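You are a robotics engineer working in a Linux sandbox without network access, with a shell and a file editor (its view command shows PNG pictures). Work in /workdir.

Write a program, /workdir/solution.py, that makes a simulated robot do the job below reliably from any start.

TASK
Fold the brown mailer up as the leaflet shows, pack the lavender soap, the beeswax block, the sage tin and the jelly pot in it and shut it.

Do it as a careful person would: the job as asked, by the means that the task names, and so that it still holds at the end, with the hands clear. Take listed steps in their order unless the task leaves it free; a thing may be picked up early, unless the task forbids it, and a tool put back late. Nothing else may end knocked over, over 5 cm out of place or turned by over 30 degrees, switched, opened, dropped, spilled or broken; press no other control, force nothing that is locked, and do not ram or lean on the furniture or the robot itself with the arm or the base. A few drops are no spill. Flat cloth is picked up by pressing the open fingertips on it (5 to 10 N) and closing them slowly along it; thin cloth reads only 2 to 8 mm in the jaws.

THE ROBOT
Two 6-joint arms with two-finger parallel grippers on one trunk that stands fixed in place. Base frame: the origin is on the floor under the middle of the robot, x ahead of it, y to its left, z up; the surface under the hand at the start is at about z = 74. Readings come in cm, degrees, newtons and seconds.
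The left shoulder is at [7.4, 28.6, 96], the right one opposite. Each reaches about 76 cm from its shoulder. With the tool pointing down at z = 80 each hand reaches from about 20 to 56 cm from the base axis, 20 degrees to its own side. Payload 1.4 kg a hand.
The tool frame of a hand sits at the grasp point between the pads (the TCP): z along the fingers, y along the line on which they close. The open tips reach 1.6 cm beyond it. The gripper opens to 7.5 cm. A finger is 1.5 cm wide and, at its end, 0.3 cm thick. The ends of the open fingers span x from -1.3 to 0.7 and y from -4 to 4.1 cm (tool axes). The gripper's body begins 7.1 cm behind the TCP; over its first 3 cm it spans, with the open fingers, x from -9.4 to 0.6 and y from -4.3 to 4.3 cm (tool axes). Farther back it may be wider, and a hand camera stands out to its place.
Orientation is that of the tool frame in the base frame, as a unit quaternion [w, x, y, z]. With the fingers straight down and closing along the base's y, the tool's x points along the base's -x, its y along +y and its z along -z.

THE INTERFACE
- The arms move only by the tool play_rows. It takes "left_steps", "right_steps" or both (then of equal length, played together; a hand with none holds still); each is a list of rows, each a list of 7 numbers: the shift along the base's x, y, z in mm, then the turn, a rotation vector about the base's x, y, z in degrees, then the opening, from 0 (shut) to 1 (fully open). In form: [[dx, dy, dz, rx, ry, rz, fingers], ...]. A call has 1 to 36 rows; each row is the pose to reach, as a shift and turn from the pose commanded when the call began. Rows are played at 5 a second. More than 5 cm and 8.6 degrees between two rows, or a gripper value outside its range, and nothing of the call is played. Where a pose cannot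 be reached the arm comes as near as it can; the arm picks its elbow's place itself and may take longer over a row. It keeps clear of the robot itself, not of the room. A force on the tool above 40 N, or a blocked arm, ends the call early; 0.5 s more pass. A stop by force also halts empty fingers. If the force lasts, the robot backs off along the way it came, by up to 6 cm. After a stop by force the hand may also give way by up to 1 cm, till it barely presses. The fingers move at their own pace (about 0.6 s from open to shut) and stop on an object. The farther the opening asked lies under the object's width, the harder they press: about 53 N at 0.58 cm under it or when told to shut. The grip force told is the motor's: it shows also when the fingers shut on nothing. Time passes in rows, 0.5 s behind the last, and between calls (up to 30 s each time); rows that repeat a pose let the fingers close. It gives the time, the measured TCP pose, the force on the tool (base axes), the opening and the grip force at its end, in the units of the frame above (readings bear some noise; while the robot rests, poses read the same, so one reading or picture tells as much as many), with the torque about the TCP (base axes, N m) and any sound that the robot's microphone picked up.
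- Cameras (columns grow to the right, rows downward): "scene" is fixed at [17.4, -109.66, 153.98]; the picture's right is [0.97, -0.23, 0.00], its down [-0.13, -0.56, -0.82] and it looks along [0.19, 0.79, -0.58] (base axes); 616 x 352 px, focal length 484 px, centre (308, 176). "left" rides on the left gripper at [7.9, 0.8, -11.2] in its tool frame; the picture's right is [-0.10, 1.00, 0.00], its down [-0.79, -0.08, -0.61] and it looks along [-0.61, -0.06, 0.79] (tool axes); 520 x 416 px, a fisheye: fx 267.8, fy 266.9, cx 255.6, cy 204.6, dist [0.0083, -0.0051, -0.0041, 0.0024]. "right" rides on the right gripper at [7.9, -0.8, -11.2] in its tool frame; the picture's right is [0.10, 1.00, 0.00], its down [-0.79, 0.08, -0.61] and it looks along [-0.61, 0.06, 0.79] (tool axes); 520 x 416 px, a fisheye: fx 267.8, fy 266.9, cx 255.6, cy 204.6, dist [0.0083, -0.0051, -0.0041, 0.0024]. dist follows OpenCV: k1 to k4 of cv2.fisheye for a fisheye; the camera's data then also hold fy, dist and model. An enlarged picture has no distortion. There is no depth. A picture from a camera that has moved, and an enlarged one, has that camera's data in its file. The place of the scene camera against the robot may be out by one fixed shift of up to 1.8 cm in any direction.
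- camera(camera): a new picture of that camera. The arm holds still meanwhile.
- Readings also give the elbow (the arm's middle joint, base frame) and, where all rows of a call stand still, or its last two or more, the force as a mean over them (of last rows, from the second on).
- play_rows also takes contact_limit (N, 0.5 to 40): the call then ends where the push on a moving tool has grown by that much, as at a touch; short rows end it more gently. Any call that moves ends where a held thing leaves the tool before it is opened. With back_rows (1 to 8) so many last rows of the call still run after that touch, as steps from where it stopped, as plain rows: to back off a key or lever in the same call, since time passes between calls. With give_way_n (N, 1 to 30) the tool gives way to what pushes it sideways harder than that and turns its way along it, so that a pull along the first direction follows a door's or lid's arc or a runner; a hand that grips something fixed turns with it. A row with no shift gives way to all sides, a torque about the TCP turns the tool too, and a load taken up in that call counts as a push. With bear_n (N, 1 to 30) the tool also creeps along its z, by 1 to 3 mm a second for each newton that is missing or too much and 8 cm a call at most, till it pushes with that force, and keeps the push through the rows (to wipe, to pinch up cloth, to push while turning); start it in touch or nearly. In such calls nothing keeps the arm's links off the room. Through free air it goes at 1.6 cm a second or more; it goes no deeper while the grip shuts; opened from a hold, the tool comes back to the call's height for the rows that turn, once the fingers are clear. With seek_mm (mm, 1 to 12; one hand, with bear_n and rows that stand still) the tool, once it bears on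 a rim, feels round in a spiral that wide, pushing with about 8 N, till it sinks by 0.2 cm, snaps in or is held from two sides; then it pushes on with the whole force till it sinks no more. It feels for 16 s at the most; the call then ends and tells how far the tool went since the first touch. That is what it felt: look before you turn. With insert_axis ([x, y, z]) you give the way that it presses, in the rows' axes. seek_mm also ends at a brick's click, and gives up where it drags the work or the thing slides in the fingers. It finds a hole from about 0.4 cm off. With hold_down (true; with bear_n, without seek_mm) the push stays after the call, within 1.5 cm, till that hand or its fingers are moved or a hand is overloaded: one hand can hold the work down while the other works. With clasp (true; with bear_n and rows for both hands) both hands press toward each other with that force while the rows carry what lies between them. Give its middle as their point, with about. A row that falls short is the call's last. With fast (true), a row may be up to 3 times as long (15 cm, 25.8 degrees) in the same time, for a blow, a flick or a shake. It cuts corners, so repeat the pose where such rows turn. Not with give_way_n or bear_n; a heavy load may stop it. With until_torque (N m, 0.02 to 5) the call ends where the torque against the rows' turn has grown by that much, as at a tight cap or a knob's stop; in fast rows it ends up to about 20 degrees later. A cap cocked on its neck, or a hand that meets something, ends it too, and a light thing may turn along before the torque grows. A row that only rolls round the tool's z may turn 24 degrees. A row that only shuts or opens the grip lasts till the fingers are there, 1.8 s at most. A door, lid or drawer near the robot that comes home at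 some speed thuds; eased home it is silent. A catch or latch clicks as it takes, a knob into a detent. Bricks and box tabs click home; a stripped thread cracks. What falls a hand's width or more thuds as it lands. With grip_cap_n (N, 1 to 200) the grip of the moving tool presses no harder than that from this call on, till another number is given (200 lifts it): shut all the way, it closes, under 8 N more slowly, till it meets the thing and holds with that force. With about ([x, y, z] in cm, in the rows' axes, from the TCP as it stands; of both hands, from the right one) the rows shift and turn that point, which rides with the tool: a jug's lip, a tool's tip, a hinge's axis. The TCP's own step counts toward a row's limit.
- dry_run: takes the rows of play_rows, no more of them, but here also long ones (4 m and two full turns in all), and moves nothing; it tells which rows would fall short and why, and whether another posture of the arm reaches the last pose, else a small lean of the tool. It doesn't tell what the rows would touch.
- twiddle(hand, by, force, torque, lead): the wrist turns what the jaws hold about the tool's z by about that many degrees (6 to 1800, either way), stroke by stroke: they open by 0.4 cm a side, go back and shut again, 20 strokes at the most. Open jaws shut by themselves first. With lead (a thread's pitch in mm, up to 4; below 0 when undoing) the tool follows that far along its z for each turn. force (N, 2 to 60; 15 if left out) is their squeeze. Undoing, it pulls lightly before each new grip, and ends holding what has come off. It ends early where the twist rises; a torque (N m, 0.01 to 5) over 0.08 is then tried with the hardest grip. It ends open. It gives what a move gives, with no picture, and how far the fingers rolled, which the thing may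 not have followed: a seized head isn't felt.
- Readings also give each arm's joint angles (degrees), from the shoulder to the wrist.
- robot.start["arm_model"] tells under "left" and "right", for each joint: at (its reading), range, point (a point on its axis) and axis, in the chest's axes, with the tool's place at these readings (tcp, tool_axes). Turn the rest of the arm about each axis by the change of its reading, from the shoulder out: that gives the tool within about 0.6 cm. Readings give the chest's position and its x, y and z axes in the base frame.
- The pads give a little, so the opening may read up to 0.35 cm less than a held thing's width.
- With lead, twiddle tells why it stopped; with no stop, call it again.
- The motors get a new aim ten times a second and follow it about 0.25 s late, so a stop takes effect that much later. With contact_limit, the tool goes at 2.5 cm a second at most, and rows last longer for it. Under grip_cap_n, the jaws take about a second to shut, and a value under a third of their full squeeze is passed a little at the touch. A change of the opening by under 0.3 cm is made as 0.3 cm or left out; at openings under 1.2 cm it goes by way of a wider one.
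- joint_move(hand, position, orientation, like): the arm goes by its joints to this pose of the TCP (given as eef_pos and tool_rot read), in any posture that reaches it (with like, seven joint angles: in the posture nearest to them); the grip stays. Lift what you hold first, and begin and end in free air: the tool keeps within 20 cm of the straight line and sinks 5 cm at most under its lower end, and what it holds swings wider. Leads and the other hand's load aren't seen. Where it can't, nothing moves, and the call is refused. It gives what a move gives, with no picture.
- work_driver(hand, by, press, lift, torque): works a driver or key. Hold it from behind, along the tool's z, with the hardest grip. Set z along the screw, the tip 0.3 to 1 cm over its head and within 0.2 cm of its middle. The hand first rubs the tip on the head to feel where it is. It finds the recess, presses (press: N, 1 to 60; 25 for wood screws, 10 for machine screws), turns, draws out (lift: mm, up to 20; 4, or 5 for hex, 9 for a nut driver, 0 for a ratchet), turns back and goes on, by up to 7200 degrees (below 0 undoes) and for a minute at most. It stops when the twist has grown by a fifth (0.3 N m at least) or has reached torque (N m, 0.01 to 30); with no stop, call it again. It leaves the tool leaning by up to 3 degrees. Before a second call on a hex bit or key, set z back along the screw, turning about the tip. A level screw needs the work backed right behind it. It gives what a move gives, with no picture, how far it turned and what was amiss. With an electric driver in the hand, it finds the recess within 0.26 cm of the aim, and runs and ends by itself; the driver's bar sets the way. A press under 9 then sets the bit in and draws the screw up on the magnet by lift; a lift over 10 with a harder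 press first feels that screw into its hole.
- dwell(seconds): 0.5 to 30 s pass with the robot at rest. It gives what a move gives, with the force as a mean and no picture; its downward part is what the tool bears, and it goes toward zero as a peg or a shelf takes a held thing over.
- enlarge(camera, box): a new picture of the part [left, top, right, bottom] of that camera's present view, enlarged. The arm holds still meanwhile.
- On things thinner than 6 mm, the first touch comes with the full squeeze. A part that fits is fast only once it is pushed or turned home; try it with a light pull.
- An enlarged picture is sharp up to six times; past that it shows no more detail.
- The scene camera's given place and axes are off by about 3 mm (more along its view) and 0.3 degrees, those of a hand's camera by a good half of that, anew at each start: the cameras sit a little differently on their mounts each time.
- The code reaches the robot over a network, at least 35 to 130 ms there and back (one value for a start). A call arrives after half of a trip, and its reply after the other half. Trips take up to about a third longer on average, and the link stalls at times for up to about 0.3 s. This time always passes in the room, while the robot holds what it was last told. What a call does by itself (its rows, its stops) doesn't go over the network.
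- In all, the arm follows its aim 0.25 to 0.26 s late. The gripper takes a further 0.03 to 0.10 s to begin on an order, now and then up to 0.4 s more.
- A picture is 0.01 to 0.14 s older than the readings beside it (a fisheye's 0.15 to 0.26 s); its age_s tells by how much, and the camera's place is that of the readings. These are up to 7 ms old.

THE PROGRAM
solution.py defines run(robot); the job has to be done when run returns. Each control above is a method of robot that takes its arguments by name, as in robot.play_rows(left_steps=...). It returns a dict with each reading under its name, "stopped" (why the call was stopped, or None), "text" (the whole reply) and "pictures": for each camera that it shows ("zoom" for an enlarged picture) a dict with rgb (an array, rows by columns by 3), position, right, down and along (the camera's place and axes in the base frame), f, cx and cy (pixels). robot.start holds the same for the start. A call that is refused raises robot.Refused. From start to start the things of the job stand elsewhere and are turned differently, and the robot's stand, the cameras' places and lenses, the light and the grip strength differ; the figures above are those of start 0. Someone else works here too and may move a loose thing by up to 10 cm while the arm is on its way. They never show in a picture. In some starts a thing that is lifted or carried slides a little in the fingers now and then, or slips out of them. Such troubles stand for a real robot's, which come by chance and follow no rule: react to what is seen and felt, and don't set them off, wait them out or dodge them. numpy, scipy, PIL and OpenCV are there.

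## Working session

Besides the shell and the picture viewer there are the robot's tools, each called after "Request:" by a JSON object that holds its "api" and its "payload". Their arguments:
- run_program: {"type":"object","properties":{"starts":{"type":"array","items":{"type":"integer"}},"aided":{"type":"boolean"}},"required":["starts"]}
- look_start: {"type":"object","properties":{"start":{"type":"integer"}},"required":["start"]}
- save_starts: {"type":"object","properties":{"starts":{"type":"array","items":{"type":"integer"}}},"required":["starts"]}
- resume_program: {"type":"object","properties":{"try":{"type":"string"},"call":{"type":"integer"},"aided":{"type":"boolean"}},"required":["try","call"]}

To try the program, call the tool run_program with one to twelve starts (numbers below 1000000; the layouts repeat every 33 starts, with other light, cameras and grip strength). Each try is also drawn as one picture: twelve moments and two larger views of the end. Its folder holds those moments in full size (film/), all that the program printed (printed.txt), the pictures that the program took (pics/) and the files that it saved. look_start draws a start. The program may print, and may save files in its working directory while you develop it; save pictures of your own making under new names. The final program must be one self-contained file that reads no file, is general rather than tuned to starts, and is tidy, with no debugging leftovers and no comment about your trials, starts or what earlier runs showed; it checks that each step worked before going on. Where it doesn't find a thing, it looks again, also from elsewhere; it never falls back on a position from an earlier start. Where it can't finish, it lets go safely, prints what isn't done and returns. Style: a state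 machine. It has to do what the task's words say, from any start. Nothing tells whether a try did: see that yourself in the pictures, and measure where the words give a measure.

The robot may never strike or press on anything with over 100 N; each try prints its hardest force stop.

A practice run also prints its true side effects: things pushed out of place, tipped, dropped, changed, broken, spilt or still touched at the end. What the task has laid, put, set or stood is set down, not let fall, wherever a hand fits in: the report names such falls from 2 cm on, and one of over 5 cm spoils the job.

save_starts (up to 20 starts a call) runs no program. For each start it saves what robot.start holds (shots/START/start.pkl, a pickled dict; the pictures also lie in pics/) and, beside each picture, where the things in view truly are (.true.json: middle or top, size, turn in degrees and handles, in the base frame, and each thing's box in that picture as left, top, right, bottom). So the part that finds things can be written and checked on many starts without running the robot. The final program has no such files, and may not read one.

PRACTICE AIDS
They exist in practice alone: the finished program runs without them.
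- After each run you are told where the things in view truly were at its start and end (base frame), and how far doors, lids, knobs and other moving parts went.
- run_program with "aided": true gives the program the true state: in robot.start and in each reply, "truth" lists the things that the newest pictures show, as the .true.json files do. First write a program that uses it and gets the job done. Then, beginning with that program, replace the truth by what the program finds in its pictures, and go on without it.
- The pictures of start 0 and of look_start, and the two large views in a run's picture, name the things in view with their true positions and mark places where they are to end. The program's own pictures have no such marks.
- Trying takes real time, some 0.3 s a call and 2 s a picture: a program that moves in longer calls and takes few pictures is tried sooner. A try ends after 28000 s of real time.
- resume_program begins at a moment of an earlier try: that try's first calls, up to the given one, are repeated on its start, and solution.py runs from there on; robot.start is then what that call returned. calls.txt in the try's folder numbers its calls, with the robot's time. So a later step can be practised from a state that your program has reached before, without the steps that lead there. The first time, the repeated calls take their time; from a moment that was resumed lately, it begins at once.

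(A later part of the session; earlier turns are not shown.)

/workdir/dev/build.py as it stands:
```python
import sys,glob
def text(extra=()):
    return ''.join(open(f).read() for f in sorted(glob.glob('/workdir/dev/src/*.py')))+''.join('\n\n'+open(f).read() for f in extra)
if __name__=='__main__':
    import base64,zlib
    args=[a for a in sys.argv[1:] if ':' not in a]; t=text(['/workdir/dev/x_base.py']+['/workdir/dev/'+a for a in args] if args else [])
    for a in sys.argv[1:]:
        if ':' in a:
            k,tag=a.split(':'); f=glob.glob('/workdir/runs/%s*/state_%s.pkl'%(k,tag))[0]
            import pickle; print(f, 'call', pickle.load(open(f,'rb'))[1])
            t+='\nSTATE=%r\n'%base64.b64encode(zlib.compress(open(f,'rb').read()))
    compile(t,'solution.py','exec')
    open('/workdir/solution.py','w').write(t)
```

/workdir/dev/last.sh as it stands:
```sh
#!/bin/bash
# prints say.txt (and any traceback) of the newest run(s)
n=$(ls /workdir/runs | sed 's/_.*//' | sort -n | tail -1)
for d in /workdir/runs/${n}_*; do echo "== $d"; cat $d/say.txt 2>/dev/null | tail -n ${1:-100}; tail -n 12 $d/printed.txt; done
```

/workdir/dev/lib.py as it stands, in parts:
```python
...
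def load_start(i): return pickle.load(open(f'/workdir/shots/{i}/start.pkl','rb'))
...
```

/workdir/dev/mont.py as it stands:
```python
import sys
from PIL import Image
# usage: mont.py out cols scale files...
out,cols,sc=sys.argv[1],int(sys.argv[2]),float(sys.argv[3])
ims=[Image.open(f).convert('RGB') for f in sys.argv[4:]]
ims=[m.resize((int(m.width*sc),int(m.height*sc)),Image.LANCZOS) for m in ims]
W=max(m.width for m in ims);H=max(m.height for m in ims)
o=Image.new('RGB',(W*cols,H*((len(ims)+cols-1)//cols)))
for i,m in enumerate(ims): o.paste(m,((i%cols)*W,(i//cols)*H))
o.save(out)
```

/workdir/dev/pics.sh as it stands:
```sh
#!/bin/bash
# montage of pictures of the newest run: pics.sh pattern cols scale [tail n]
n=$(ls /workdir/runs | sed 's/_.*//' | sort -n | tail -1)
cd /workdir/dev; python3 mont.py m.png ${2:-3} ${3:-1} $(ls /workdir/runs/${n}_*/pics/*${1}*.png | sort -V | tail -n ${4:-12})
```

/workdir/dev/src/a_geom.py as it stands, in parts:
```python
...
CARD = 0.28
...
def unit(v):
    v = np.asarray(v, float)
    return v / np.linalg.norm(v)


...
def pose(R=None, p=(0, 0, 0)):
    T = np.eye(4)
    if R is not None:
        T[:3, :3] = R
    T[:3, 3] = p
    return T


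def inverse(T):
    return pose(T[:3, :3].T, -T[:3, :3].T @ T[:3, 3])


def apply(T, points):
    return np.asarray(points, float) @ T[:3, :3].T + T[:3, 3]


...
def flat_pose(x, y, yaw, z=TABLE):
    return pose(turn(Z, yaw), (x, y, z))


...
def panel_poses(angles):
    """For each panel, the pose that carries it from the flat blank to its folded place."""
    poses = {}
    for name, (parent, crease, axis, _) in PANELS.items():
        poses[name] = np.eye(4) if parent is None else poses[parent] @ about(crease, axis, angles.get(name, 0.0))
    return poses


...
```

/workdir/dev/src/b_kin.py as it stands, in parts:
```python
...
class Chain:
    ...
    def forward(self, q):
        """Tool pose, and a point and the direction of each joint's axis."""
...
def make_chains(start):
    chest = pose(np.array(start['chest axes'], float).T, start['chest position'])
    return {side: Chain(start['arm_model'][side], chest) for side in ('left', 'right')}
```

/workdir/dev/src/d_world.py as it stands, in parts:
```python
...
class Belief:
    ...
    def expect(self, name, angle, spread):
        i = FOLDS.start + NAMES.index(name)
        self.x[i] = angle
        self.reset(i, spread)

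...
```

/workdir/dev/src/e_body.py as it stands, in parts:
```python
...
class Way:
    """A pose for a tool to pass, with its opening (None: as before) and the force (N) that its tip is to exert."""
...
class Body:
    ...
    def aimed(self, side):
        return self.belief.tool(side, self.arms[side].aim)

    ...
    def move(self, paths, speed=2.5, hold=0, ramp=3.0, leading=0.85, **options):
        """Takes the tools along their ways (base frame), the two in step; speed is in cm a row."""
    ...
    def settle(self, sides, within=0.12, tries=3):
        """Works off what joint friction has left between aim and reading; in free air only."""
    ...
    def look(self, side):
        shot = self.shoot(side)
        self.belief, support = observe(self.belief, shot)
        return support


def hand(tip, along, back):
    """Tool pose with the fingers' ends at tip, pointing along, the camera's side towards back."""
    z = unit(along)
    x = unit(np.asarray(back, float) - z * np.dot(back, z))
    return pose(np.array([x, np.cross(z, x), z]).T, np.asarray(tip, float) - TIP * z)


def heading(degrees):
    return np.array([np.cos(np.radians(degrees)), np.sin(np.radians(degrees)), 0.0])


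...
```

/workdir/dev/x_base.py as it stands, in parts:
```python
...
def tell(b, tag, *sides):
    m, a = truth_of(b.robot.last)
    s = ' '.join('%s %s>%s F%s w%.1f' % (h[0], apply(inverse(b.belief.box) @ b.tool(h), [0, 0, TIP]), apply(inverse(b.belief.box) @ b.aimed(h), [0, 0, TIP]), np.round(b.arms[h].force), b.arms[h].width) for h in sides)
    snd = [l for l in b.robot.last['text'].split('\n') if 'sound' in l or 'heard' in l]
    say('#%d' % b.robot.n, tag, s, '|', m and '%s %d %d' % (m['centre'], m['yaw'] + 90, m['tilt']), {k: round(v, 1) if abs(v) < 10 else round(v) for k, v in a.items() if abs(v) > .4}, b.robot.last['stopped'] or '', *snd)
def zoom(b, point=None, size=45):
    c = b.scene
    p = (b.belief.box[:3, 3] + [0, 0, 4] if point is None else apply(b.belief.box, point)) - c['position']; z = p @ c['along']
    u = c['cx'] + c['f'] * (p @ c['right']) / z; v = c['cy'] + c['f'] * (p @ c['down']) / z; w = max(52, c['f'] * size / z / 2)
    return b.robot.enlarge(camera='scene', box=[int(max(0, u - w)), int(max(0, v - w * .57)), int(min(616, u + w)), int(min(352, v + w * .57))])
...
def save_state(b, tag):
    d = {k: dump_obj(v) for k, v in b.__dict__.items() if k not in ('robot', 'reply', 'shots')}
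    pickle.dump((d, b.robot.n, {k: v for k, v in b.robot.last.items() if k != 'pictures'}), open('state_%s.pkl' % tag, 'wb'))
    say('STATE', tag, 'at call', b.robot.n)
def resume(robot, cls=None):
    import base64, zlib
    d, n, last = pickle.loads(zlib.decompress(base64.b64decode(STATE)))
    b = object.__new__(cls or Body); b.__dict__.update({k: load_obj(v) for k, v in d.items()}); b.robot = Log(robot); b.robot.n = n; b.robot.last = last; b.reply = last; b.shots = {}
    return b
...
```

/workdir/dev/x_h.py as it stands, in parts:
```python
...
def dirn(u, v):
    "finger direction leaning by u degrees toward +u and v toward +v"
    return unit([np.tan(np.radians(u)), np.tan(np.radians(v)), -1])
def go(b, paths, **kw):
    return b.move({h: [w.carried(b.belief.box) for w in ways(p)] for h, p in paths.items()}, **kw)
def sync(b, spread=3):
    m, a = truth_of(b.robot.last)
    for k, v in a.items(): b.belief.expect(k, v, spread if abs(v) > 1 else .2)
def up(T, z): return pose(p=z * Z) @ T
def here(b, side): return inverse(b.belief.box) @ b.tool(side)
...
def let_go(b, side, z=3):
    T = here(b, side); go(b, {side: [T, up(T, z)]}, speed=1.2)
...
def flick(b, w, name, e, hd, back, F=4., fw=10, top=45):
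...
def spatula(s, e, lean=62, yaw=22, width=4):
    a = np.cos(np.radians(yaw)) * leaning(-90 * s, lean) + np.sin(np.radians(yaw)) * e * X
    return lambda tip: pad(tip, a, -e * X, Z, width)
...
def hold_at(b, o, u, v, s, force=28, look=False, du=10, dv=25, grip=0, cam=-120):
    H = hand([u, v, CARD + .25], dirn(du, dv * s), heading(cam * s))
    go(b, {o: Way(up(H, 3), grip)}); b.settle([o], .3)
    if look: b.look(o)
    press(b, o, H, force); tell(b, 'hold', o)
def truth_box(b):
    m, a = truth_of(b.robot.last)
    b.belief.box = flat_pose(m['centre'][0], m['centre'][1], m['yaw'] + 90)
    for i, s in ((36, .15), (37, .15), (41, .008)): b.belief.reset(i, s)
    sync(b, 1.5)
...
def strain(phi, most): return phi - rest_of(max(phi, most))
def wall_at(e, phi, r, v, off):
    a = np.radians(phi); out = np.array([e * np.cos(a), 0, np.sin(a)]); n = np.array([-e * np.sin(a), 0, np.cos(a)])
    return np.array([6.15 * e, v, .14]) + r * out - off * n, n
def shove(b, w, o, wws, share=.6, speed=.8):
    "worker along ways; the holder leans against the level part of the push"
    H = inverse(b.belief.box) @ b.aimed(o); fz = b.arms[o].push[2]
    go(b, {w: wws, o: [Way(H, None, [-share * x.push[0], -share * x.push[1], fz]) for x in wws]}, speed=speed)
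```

Request:
{"api": "resume_program", "payload": {"try": "032_start15", "call": 52, "aided": true}}

```text
start 15: the program ran to its end; ended at 126 s after 29 calls; force stops 0; side effects: gift box is still touched; picture: runs/033_start15/film.png
truly, at the start (base frame, cm): brown mailer middle [34.4, 0.3, 74.1], turned -90.0 degrees; lavender soap middle [55.4, -23.8, 75.2], turned -66.0 degrees; brown mailer inside top [34.8, 0.3, 74.3], turned -90.0 degrees; beeswax block middle [42.8, 37.0, 75.0], turned -31.0 degrees; sage tin middle [64.9, 20.8, 75.2], turned 13.0 degrees; jelly pot middle [63.5, -21.9, 75.9], turned -15.0 degrees; brown mailer left outer wall middle [34.3, 13.3, 74.1], turned to 0.0 degrees (shut 90.0, open 0.0); brown mailer right outer wall middle [34.5, -12.7, 74.1], turned to 0.0 degrees (shut 90.0, open 0.0); brown mailer left wall top middle [34.3, 16.8, 74.1], turned to 0.0 degrees (shut 90.0, open 0.0); brown mailer left front ear middle [25.2, 12.5, 74.1], turned to -0.0 degrees (shut 90.0, open 0.0); brown mailer right wall top middle [34.5, -16.1, 74.1], turned to 0.0 degrees (shut 90.0, open 0.0); brown mailer right front ear middle [25.3, -12.0, 74.1], turned to -0.0 degrees (shut 90.0, open 0.0); brown mailer left inner wall middle [34.3, 20.3, 74.1], turned to 0.0 degrees (shut 90.0, open 0.0); brown mailer right inner wall middle [34.6, -19.6, 74.1], turned to 0.0 degrees (shut 90.0, open 0.0); brown mailer right back ear middle [43.7, -11.8, 74.1], turned to 0.0 degrees (shut 90.0, open 0.0); brown mailer front wall middle [25.1, 0.3, 74.1], turned to 0.0 degrees (shut 90.0, open 0.0)
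truly, at the end (base frame, cm): brown mailer middle [31.6, -1.9, 74.1], turned -79.0 degrees; brown mailer inside top [32.0, -1.8, 74.3], turned -79.0 degrees; beeswax block middle [42.8, 37.0, 75.0], turned -31.0 degrees; sage tin middle [64.9, 20.8, 75.2], turned 13.0 degrees; jelly pot middle [63.5, -21.9, 75.9], turned -15.0 degrees; brown mailer front wall middle [22.5, -3.7, 74.2], turned to 0.1 degrees (shut 90.0, open 0.0); brown mailer left lid wing middle [43.4, 11.7, 83.5], turned to 0.3 degrees (shut 90.0, open 0.0); brown mailer left back ear middle [36.7, 11.5, 76.8], turned to 12.9 degrees (shut 90.0, open 0.0); brown mailer back wall middle [39.7, -0.3, 76.5], turned to 48.8 degrees (shut 90.0, open 0.0); brown mailer left outer wall middle [29.0, 10.9, 74.2], turned to 0.0 degrees (shut 90.0, open 0.0); brown mailer left front ear middle [20.2, 8.3, 74.2], turned to 0.0 degrees (shut 90.0, open 0.0); brown mailer right outer wall middle [34.1, -14.6, 74.2], turned to 0.2 degrees (shut 90.0, open 0.0); brown mailer left wall top middle [28.4, 14.3, 74.2], turned to 1.2 degrees (shut 90.0, open 0.0); brown mailer right front ear middle [25.0, -15.7, 74.2], turned to 1.1 degrees (shut 90.0, open 0.0); brown mailer left inner wall middle [27.7, 17.6, 74.2], turned to -0.0 degrees (shut 90.0, open 0.0); brown mailer right back ear middle [41.9, -12.3, 76.5], turned to 1.2 degrees (shut 90.0, open 0.0)
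truly, parts that move: brown mailer left outer wall turns from 90 (shut) to 0 (open) degrees: 0 at the start, -0.4 to 0 on the way, 0 at the end; brown mailer right outer wall turns from 90 (shut) to 0 (open) degrees: 0 at the start, 0 to 2.6 on the way, 0.2 at the end; brown mailer left wall top turns from 90 (shut) to 0 (open) degrees: 0 at the start, 0 to 1.3 on the way, 1.2 at the end; brown mailer left front ear turns from 90 (shut) to 0 (open) degrees: -0 at the start, -0 to -0 on the way, 0 at the end; brown mailer right wall top turns from 90 (shut) to 0 (open) degrees: 0 at the start, 0 to 0.1 on the way, 0.1 at the end; brown mailer right front ear turns from 90 (shut) to 0 (open) degrees: -0 at the start, -0 to 1.4 on the way, 1.1 at the end; brown mailer left inner wall turns from 90 (shut) to 0 (open) degrees: 0 at the start, 0 to 0 on the way, -0 at the end; brown mailer right inner wall turns from 90 (shut) to 0 (open) degrees: 0 at the start, 0 to 0 on the way, 0 at the end
```

```bash
cd /workdir/dev; ./last.sh 40; ./pics.sh zoom 3 0.7 6
```

```text
== /workdir/runs/033_start15
press miss -0.08
#58 hold r [-3.1  1.5 -0.3]>[-2.   2.   0.6] F[ 2.  4. 24.] w0.0 | [32.7, -0.8, 74.1] 7 0 {'wingL': 1.4, 'backearL': 13, 'back': 16, 'frontearR': 1.2} 
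#64 under l [15.6 11.   0.3]>[15.9 10.8  0.9] F[ 3.  1. -3.] w0.0 | [32.7, -0.8, 74.1] 7 0 {'wingL': 1.4, 'backearL': 13, 'back': 16, 'lid': -1.3, 'frontearR': 1.2} 
#66 push 30 l [14.6 10.8  3.9]>[15.4 10.3  4.8] F[ 2.  3. -4.] w0.0 r [-3.   1.2 -0.3]>[-1.9  1.7  0.6] F[ 2.  5. 24.] w0.0 | [32.7, -0.8, 74.1] 7 0 {'wingL': 10, 'backearL': 13, 'back': 26, 'frontearR': 1.2} 
#67 push 50 l [12.1 10.7  6.7]>[13.2 10.3  7.6] F[ 3.  2. -6.] w0.0 r [-2.9  1.1 -0.3]>[-1.9  1.7  0.6] F[ 1.  4. 24.] w0.0 | [32.7, -0.8, 74.1] 7 0 {'wingL': 22, 'backearL': 13, 'back': 43, 'lid': 1.6, 'frontearR': 1.2} 
#68 push 65 l [10.1 10.7  8.3]>[11.  10.3  9.2] F[ 4.  2. -4.] w0.0 r [-2.8  1.1 -0.2]>[-1.9  1.7  0.6] F[ 1.  5. 24.] w0.0 | [32.7, -0.8, 74.1] 7 0 {'wingL': 23, 'backearL': 13, 'back': 60, 'lid': 1.9} 
#69 push 80 l [ 7.1 10.5  9.8]>[ 8.5 10.3 10.2] F[ 3.  2. -1.] w0.0 r [-2.8  1.1 -0.2]>[-1.9  1.7  0.6] F[-0.  4. 23.] w0.0 | [32.7, -0.8, 74.1] 7 0 {'wingL': 19, 'backearL': 13, 'back': 82, 'lid': 3.1} 
#71 relaxed l [15.7 10.   4.4]>[15.7 10.3  3.9] F[-3. -0.  2.] w0.0 | [32.7, -0.9, 74.1] 7 0 {'wingL': 9.9, 'backearL': 13, 'back': 37, 'lid': 1.1, 'frontearR': 1.2} 
#72 moved l [13.3  8.3  2. ]>[13.4  8.   2.1] F[1. 1. 0.] w0.0 | [32.7, -0.9, 74.1] 7 0 {'wingL': 8.9, 'backearL': 13, 'back': 33, 'lid': 0.6, 'frontearR': 1.2} 
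#74 push 45 l [11.1  8.4  3.5]>[11.9  7.5  5. ] F[ 2.  2. -5.] w0.0 r [-3.   1.1 -0.3]>[-1.9  1.7  0.6] F[ 3.  4. 24.] w0.0 | [32.7, -1.0, 74.1] 6 0 {'backearL': 14, 'wingL': 20, 'back': 43, 'lid': -3.4} 
#75 push 70 l [8.3 8.5 5.4]>[9.3 7.5 7. ] F[ 6.  4. -7.] w0.0 r [-2.9  0.7 -0.3]>[-1.9  1.7  0.6] F[-0.  4. 25.] w0.0 | [32.6, -1.2, 74.1] 6 0 {'backearL': 18, 'back': 72, 'lid': -5.3} 
#76 push 90 l [5.6 8.6 6.2]>[6.8 7.5 7.6] F[ 8.  6. -4.] w0.0 r [-2.8  0.7 -0.3]>[-1.9  1.7  0.6] F[-2.  3. 26.] w0.0 | [32.6, -1.2, 74.2] 6 0 {'backearL': 18, 'wingL': -14, 'back': 98, 'lid': -1.5} 
#77 push 110 l [3.4 8.8 5.9]>[4.2 7.5 7.4] F[9. 5. 0.] w0.0 r [-4.   0.1 -0.2]>[-1.9  1.7  0.6] F[-5.  3. 28.] w0.0 | [31.5, -1.6, 74.2] 12 0 {'backearL': 18, 'wingL': -1.7, 'back': 97, 'topL': 1.3, 'lid': -3.5} 
#79 dwelt l [3.4 8.8 5.9]>[4.2 7.5 7.4] F[9. 5. 0.] w0.0 r [-4.   0.1 -0.2]>[-1.9  1.7  0.6] F[-5.  3. 28.] w0.0 | [31.5, -1.7, 74.1] 12 0 {'backearL': 16, 'wingL': -1.7, 'back': 98, 'topL': 1.3, 'lid': -3.9} 
#80 relaxed l [12.  17.1  5. ]>[11.9 17.   5. ] F[-2. -1.  2.] w0.0 | [31.6, -1.9, 74.1] 11 0 {'backearL': 13, 'back': 49, 'topL': 1.2, 'frontearR': 1.1} 
STATE a at call 81
```

View /workdir/dev/m.png

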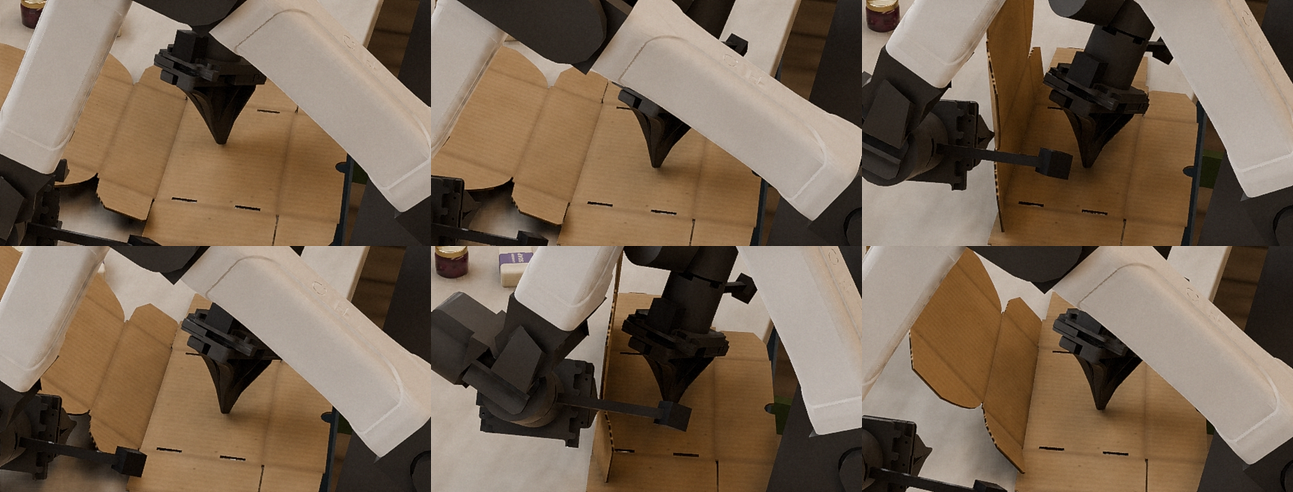

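```bash
cd /workdir/dev
cat > x_e16.py <<'E'
def run(robot):
    b = resume(robot); w, o, s = 'left', 'right', 1
    truth_box(b); let_go(b, o, 5)
    go(b, {o: hand([-2, -12, 6], dirn(5, 32), heading(-170))})
    hold_at(b, o, -1, -14.5, s, 28, du=5, dv=32, cam=-170)
    F = lambda tip, du=0, dv=-58: hand(tip, dirn(du, dv), -X)
    most = 98
    def at(phi, r=11, v=10.5, T=F, off=.6):
        p, n = wall_at(1, phi, r, v, off); return Way(T(p), 0, 45 * max(0, strain(phi, most)) / strain(max(phi, most), most) / r * n)
    go(b, {w: at(38, v=17)}); b.settle([w]); b.look(w); go(b, {w: at(38)})
    for phi in (70, 95, 115, 135, 150):
        shove(b, w, o, [at(phi - 10), at(phi)]); tell(b, 'push %d' % phi, w, o)
        if phi > 110: zoom(b)
    most = 150
    shove(b, w, o, [at(125), at(100), at(75), at(72, v=17)]); tell(b, 'relaxed', w); zoom(b)
    save_state(b, 'a')
E
python3 build.py x_h.py x_e16.py 033:a
```

```text
/workdir/runs/033_start15/state_a.pkl call 81
```

Request:
{"api": "resume_program", "payload": {"try": "033_start15", "call": 81, "aided": true}}

```text
start 15: the program ran to its end; ended at 161 s after 23 calls; force stops 0; side effects: gift box right side is still touched; picture: runs/034_start15/film.png
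truly, at the start (base frame, cm): brown mailer middle [34.4, 0.3, 74.1], turned -90.0 degrees; lavender soap middle [55.4, -23.8, 75.2], turned -66.0 degrees; brown mailer inside top [34.8, 0.3, 74.3], turned -90.0 degrees; beeswax block middle [42.8, 37.0, 75.0], turned -31.0 degrees; sage tin middle [64.9, 20.8, 75.2], turned 13.0 degrees; jelly pot middle [63.5, -21.9, 75.9], turned -15.0 degrees; brown mailer left outer wall middle [34.3, 13.3, 74.1], turned to 0.0 degrees (shut 90.0, open 0.0); brown mailer right outer wall middle [34.5, -12.7, 74.1], turned to 0.0 degrees (shut 90.0, open 0.0); brown mailer left wall top middle [34.3, 16.8, 74.1], turned to 0.0 degrees (shut 90.0, open 0.0); brown mailer left front ear middle [25.2, 12.5, 74.1], turned to -0.0 degrees (shut 90.0, open 0.0); brown mailer right wall top middle [34.5, -16.1, 74.1], turned to 0.0 degrees (shut 90.0, open 0.0); brown mailer right front ear middle [25.3, -12.0, 74.1], turned to -0.0 degrees (shut 90.0, open 0.0); brown mailer left inner wall middle [34.3, 20.3, 74.1], turned to 0.0 degrees (shut 90.0, open 0.0); brown mailer right inner wall middle [34.6, -19.6, 74.1], turned to 0.0 degrees (shut 90.0, open 0.0); brown mailer right back ear middle [43.7, -11.8, 74.1], turned to 0.0 degrees (shut 90.0, open 0.0); brown mailer front wall middle [25.1, 0.3, 74.1], turned to 0.0 degrees (shut 90.0, open 0.0)
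truly, at the end (base frame, cm): brown mailer middle [31.5, -1.9, 74.2], turned -79.0 degrees; lavender soap middle [55.4, -23.8, 75.2], turned -66.0 degrees; brown mailer inside top [31.9, -1.9, 74.3], turned -79.0 degrees; beeswax block middle [42.8, 37.0, 75.0], turned -31.0 degrees; sage tin middle [64.9, 20.8, 75.2], turned 13.0 degrees; jelly pot middle [63.5, -21.9, 75.9], turned -15.0 degrees; brown mailer right wall top middle [34.8, -18.1, 74.2], turned to 0.8 degrees (shut 90.0, open 0.0); brown mailer right outer wall middle [34.1, -14.7, 74.1], turned to -0.0 degrees (shut 90.0, open 0.0); brown mailer right inner wall middle [35.5, -21.5, 74.2], turned to 0.0 degrees (shut 90.0, open 0.0); brown mailer left lid wing middle [38.8, 10.8, 86.0], turned to 1.8 degrees (shut 90.0, open 0.0); brown mailer right front ear middle [24.9, -15.7, 74.2], turned to 1.3 degrees (shut 90.0, open 0.0); brown mailer right back ear middle [40.9, -12.5, 77.0], turned to -1.3 degrees (shut 90.0, open 0.0); brown mailer left back ear middle [35.8, 11.4, 77.1], turned to 4.4 degrees (shut 90.0, open 0.0); brown mailer left inner wall middle [27.6, 17.6, 74.3], turned to 1.0 degrees (shut 90.0, open 0.0); brown mailer left wall top middle [28.2, 14.2, 74.2], turned to 1.3 degrees (shut 90.0, open 0.0); brown mailer left outer wall middle [28.9, 10.8, 74.2], turned to -0.0 degrees (shut 90.0, open 0.0)
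truly, parts that move: brown mailer left outer wall turns from 90 (shut) to 0 (open) degrees: 0 at the start, -5.1 to 0 on the way, -0 at the end; brown mailer right outer wall turns from 90 (shut) to 0 (open) degrees: 0 at the start, 0 to 1.9 on the way, -0 at the end; brown mailer left wall top turns from 90 (shut) to 0 (open) degrees: 0 at the start, 0 to 2.9 on the way, 1.3 at the end; brown mailer left front ear turns from 90 (shut) to 0 (open) degrees: -0 at the start, -0 to -0 on the way, 0 at the end; brown mailer right wall top turns from 90 (shut) to 0 (open) degrees: 0 at the start, 0 to 0.8 on the way, 0.8 at the end; brown mailer right front ear turns from 90 (shut) to 0 (open) degrees: -0 at the start, -0 to 1.9 on the way, 1.3 at the end; brown mailer left inner wall turns from 90 (shut) to 0 (open) degrees: 0 at the start, 0 to 1 on the way, 1 at the end; brown mailer right inner wall turns from 90 (shut) to 0 (open) degrees: 0 at the start, 0 to 0 on the way, 0 at the end
```

```bash
cd /workdir/dev; ./last.sh 40; ./pics.sh zoom 2 0.8 4
```

```text
== /workdir/runs/034_start15
press miss 0.10
#88 hold r [ -2.  -14.8   0.1]>[ -1.6 -14.5   0.5] F[ 3.  1. 22.] w0.0 | [31.5, -1.9, 74.2] 11 0 {'frontearR': 1.1, 'backearR': 1.2, 'backearL': 13, 'topL': 1.2} 
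#95 push 70 l [10.2 10.6 10. ]>[10.5 10.5 10.3] F[ 3.  1. -2.] w0.0 r [ -1.6 -14.7   0.1]>[ -1.5 -14.5   0.5] F[ 2.  1. 24.] w0.0 | [31.5, -1.9, 74.5] 11 2 {'wingL': 5.1, 'outerR': 1.9, 'backearL': 13, 'frontearR': 1.9, 'backearR': 1.2, 'lid': 0.9, 'topL': 1.2, 'back': 71} 
#96 push 95 l [ 4.4 10.7 10.8]>[ 5.8 10.5 11.2] F[ 3.  0. -1.] w0.0 r [ -1.6 -14.7   0.2]>[ -1.5 -14.5   0.5] F[ 2.  1. 24.] w0.0 | [31.5, -1.9, 74.2] 11 0 {'wingL': 6.4, 'backearR': 1.2, 'backearL': 13, 'frontearR': 1.3, 'wingR': 1.3, 'lid': 3.2, 'topL': 1.0} 
#97 push 115 l [ 0.9 10.8 10.1]>[ 2.1 10.5 10.4] F[ 3.  2. -1.] w0.0 r [ -1.6 -14.7   0.2]>[ -1.5 -14.5   0.5] F[ 2.  0. 23.] w0.0 | [31.5, -1.9, 74.4] 11 1 {'wingL': 10, 'topR': 0.8, 'outerR': 0.7, 'backearR': 0.9, 'backearL': 13, 'frontearR': 1.3, 'wingR': 1.3, 'outerL': -5.1, 'topL': 2.9, 'innerL': 1.0} 
#99 push 135 l [-2.5 11.1  7.7]>[-1.2 10.5  8.3] F[2. 2. 3.] w0.0 r [ -1.6 -14.7   0.2]>[ -1.5 -14.5   0.5] F[ 1.  0. 24.] w0.0 | [31.5, -1.9, 74.2] 11 0 {'wingL': 11, 'topR': 0.8, 'backearR': -1.0, 'wingR': 1.3, 'frontearR': 1.3, 'outerL': -1.1, 'backearL': 1.3, 'topL': 1.3} 
#101 push 150 l [-3.1 11.   6.8]>[-3.1 11.   6.8] F[1. 2. 3.] w0.0 r [ -1.6 -14.7   0.2]>[ -1.6 -14.7   0.2] F[ 1.  1. 24.] w0.0 | [31.5, -1.9, 74.2] 11 0 {'wingL': 14, 'topR': 0.8, 'backearR': -3.2, 'wingR': 1.3, 'frontearR': 1.3, 'backearL': -2.3, 'topL': 1.3} 
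#103 relaxed l [ 8.9 17.3  9.3]>[10.1 17.  10.4] F[-2. -2.  0.] w0.0 | [31.5, -1.9, 74.2] 11 0 {'topR': 0.8, 'wingL': 1.8, 'frontearR': 1.3, 'backearR': -1.3, 'backearL': 4.4, 'innerL': 1.0, 'topL': 1.3} 
STATE a at call 104
```

View /workdir/dev/m.png

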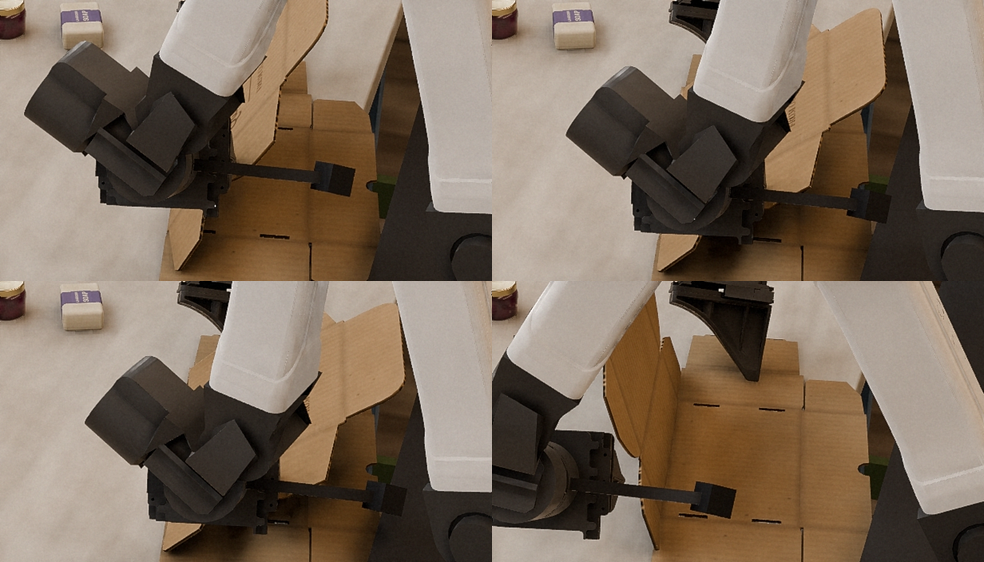

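```bash
cd /workdir/dev
cat >> x_h.py <<'E'
def on_panel(b, name, p, angles=None):
    T = panel_poses(angles or b.belief.angles)[name]; return apply(T, [*p, CARD / 2]), T[:3, :3]
def pinch(b, w, width=0): go(b, {w: Way(inverse(b.belief.box) @ b.aimed(w), width)}, hold=3)
E
cat > x_e17.py <<'E'
def run(robot):
    b = resume(robot); w, o, s = 'left', 'right', 1
    truth_box(b); b.belief.expect('back', 76, 3); let_go(b, o, 6)
    go(b, {o: hand([-4, -24, 14], dirn(5, 32), heading(-170))})
    p, R = on_panel(b, 'wingL', (19.5, 11.8)); out = R @ X; a = unit(-Y * np.cos(.45) - out * np.sin(.45))
    G = hand(p, a, out)
    go(b, {w: [Way(hand([12, 20, 14], dirn(0, -58), -X), 5), pose(p=-6 * a) @ G]}); b.settle([w]); b.look(w)
    go(b, {w: G}, speed=1); pinch(b, w); tell(b, 'pinched', w); zoom(b)
    goal = flat_pose(40, 0, 0); T = here(b, w)
    b.move({w: [up(b.belief.box @ T, .5), up(goal @ T, .5), goal @ T]}, speed=1.5); b.belief.box = goal; tell(b, 'carried', w); zoom(b)
    pinch(b, w, 5); go(b, {w: pose(p=-7 * a) @ G}); tell(b, 'released', w); truth_box(b)
    go(b, {w: hand([-6, 20, 12], dirn(5, -10), heading(170))}); b.look(w); b.look(o); tell(b, 'looked', w)
    save_state(b, 'a')
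    hold_at(b, o, -2, -1, s, look=True, du=10, dv=25, cam=-90)
    flick(b, w, 'frontearL', (-8.9, 15.2), -90, 180, top=50); sync(b)
    let_go(b, o); hold_at(b, o, -9.5, -11, s, 18, cam=-90)
    save_state(b, 'b')
    S = spatula(1, -1, 64, -10, 7)
    go(b, {w: [Way(S([-11, 19, 8]), 7), S([-11, 16.5, .7])]}, speed=1.5); b.settle([w]); b.look(w)
    go(b, {w: [S([-11, 15.3, .2]), S([-11, 14, .2]), S([-11, 11, .4]), S([-11, 9.8, .7]), S([-11, 7, .7])]}, speed=.6); zoom(b); tell(b, 'under', w)
    let_go(b, o, 4); hold_at(b, o, 1, 1, s, 32, du=5, dv=30, cam=-90); zoom(b); tell(b, 'held', w)
    save_state(b, 'c')
    def at(phi, most=0, r=4.9, v=7):
        p, n = wall_at(-1, phi, r, v, .5); return Way(S(p), 7, 42 * max(0, strain(phi, most)) / strain(max(phi, most), most) / r * n)
    for phi in (30, 60, 90, 120, 150):
        shove(b, w, o, [at(phi - 15), at(phi)]); tell(b, 'push %d' % phi, w, o); zoom(b)
    shove(b, w, o, [at(125, 150), at(100, 150), at(70, 150), at(70, 150, v=17)]); tell(b, 'relaxed', w); zoom(b)
    save_state(b, 'd')
E
python3 build.py x_h.py x_e17.py 034:a
```

```text
/workdir/runs/034_start15/state_a.pkl call 104
```

Request:
{"api": "resume_program", "payload": {"try": "034_start15", "call": 104, "aided": true}}

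```text
start 15: the program crashed; ended at 171 s after 7 calls; force stops 0; side effects: none; picture: runs/035_start15/film.png
truly, at the start (base frame, cm): brown mailer middle [34.4, 0.3, 74.1], turned -90.0 degrees; lavender soap middle [55.4, -23.8, 75.2], turned -66.0 degrees; brown mailer inside top [34.8, 0.3, 74.3], turned -90.0 degrees; beeswax block middle [42.8, 37.0, 75.0], turned -31.0 degrees; sage tin middle [64.9, 20.8, 75.2], turned 13.0 degrees; jelly pot middle [63.5, -21.9, 75.9], turned -15.0 degrees; brown mailer left outer wall middle [34.3, 13.3, 74.1], turned to 0.0 degrees (shut 90.0, open 0.0); brown mailer right outer wall middle [34.5, -12.7, 74.1], turned to 0.0 degrees (shut 90.0, open 0.0); brown mailer left wall top middle [34.3, 16.8, 74.1], turned to 0.0 degrees (shut 90.0, open 0.0); brown mailer left front ear middle [25.2, 12.5, 74.1], turned to -0.0 degrees (shut 90.0, open 0.0); brown mailer right wall top middle [34.5, -16.1, 74.1], turned to 0.0 degrees (shut 90.0, open 0.0); brown mailer right front ear middle [25.3, -12.0, 74.1], turned to -0.0 degrees (shut 90.0, open 0.0); brown mailer left inner wall middle [34.3, 20.3, 74.1], turned to 0.0 degrees (shut 90.0, open 0.0); brown mailer right inner wall middle [34.6, -19.6, 74.1], turned to 0.0 degrees (shut 90.0, open 0.0); brown mailer right back ear middle [43.7, -11.8, 74.1], turned to 0.0 degrees (shut 90.0, open 0.0); brown mailer front wall middle [25.1, 0.3, 74.1], turned to 0.0 degrees (shut 90.0, open 0.0)
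truly, at the end (base frame, cm): brown mailer middle [31.2, -4.1, 74.2], turned -79.0 degrees; lavender soap middle [55.4, -23.8, 75.2], turned -66.0 degrees; brown mailer inside top [31.6, -4.0, 74.3], turned -79.0 degrees; beeswax block middle [42.8, 37.0, 75.0], turned -31.0 degrees; sage tin middle [64.9, 20.8, 75.2], turned 13.0 degrees; jelly pot middle [63.5, -21.9, 75.9], turned -15.0 degrees; brown mailer left lid wing middle [39.1, 8.8, 85.8], turned to 1.7 degrees (shut 90.0, open 0.0); brown mailer right inner wall middle [35.1, -23.6, 74.2], turned to 0.0 degrees (shut 90.0, open 0.0); brown mailer right wall top middle [34.5, -20.2, 74.2], turned to 0.8 degrees (shut 90.0, open 0.0); brown mailer left back ear middle [35.7, 9.3, 77.1], turned to 4.4 degrees (shut 90.0, open 0.0); brown mailer right outer wall middle [33.8, -16.8, 74.1], turned to -0.0 degrees (shut 90.0, open 0.0); brown mailer right front ear middle [24.6, -17.9, 74.2], turned to 1.2 degrees (shut 90.0, open 0.0); brown mailer left inner wall middle [27.3, 15.5, 74.3], turned to 0.9 degrees (shut 90.0, open 0.0); brown mailer left wall top middle [28.0, 12.1, 74.2], turned to 1.0 degrees (shut 90.0, open 0.0); brown mailer right back ear middle [40.7, -14.6, 77.0], turned to -1.3 degrees (shut 90.0, open 0.0); brown mailer left outer wall middle [28.7, 8.7, 74.1], turned to -0.0 degrees (shut 90.0, open 0.0)
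truly, parts that move: brown mailer left outer wall turns from 90 (shut) to 0 (open) degrees: 0 at the start, -5.1 to 0 on the way, -0 at the end; brown mailer right outer wall turns from 90 (shut) to 0 (open) degrees: 0 at the start, 0 to 1.9 on the way, -0 at the end; brown mailer left wall top turns from 90 (shut) to 0 (open) degrees: 0 at the start, 0 to 2.9 on the way, 1 at the end; brown mailer left front ear turns from 90 (shut) to 0 (open) degrees: -0 at the start, -0 to -0 on the way, 0 at the end; brown mailer right wall top turns from 90 (shut) to 0 (open) degrees: 0 at the start, 0 to 0.8 on the way, 0.8 at the end; brown mailer right front ear turns from 90 (shut) to 0 (open) degrees: -0 at the start, -0 to 1.9 on the way, 1.2 at the end; brown mailer left inner wall turns from 90 (shut) to 0 (open) degrees: 0 at the start, 0 to 1 on the way, 0.9 at the end; brown mailer right inner wall turns from 90 (shut) to 0 (open) degrees: 0 at the start, 0 to 0 on the way, 0 at the end
Traceback (most recent call last):
  File "solution.py", line 867, in run
    go(b, {w: G}, speed=1); pinch(b, w); tell(b, 'pinched', w); zoom(b)
    ~~^^^^^^^^^^^^^^^^^^^^
  File "solution.py", line 788, in go
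    return b.move({h: [w.carried(b.belief.box) for w in ways(p)] for h, p in paths.items()}, **kw)
           ~~~~~~^^^^^^^^^^^^^^^^^^^^^^^^^^^^^^^^^^^^^^^^^^^^^^^^^^^^^^^^^^^^^^^^^^^^^^^^^^^^^^^^^
  File "solution.py", line 661, in move
    raise Trouble(f'the {side} hand cannot reach {np.round(b.T[:3, 3], 1)}')
<run_path>.Trouble: the left hand cannot reach [38.1 12.9 87.8]
```

```bash
cd /workdir/dev; ./last.sh 40; ./pics.sh zoom 4 0.55 12
```

```text
== /workdir/runs/035_start15
  File "<frozen runpy>", line 88, in _run_code
  File "solution.py", line 867, in run
    go(b, {w: G}, speed=1); pinch(b, w); tell(b, 'pinched', w); zoom(b)
    ~~^^^^^^^^^^^^^^^^^^^^
  File "solution.py", line 788, in go
    return b.move({h: [w.carried(b.belief.box) for w in ways(p)] for h, p in paths.items()}, **kw)
           ~~~~~~^^^^^^^^^^^^^^^^^^^^^^^^^^^^^^^^^^^^^^^^^^^^^^^^^^^^^^^^^^^^^^^^^^^^^^^^^^^^^^^^^
  File "solution.py", line 661, in move
    raise Trouble(f'the {side} hand cannot reach {np.round(b.T[:3, 3], 1)}')
<run_path>.Trouble: the left hand cannot reach [38.1 12.9 87.8]
```

View /workdir/dev/m.png

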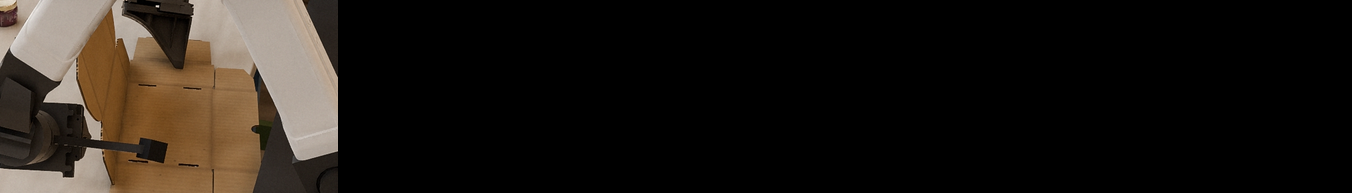

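```bash
cd /workdir/dev; python3 -c "
from lib import *
s=load_start(15); c=make_chains(s)['left']
print(c.range.tolist())
T,P,A=c.forward(np.array([0,90,90,0,90,0.]))
print(T);print(P);print(A)
T,P,A=c.forward(np.array([0,30,80,60,90,0.]))
print(T);print(P)
"; python3 mont.py m.png 2 0.9 $(ls ../shots/{3,9,20,27}/pics/000_scene.png)
```

```text
[[-148.0, 173.0], [-88.0, 118.0], [2.0, 175.0], [-88.0, 88.0], [2.0, 178.0], [-118.0, 118.0]]
[[-1.    0.    0.   36.01]
 [ 0.    1.   -0.   29.99]
 [-0.   -0.   -1.   47.48]
 [ 0.    0.    0.    1.  ]]
[[ 6.01 30.   91.92]
 [ 8.01 30.   96.01]
 [34.4  29.99 96.01]
 [40.41 29.99 71.51]
 [44.36 29.99 64.11]
 [40.41 30.   60.58]]
[[ 0.  0. -1.]
 [ 0.  1.  0.]
 [ 0.  1. -0.]
 [ 0.  1.  0.]
 [ 1. -0.  0.]
 [-0.  0.  1.]]
[[-0.98  0.    0.17 46.12]
 [ 0.    1.   -0.   29.99]
 [-0.17 -0.   -0.98 91.7 ]
 [ 0.    0.    0.    1.  ]]
[[  6.01  30.    91.92]
 [  8.01  30.    96.01]
 [ 21.21  29.99 118.87]
 [ 46.28  29.99 116.13]
 [ 51.45  29.99 109.53]
 [ 48.18  30.   105.37]]
```

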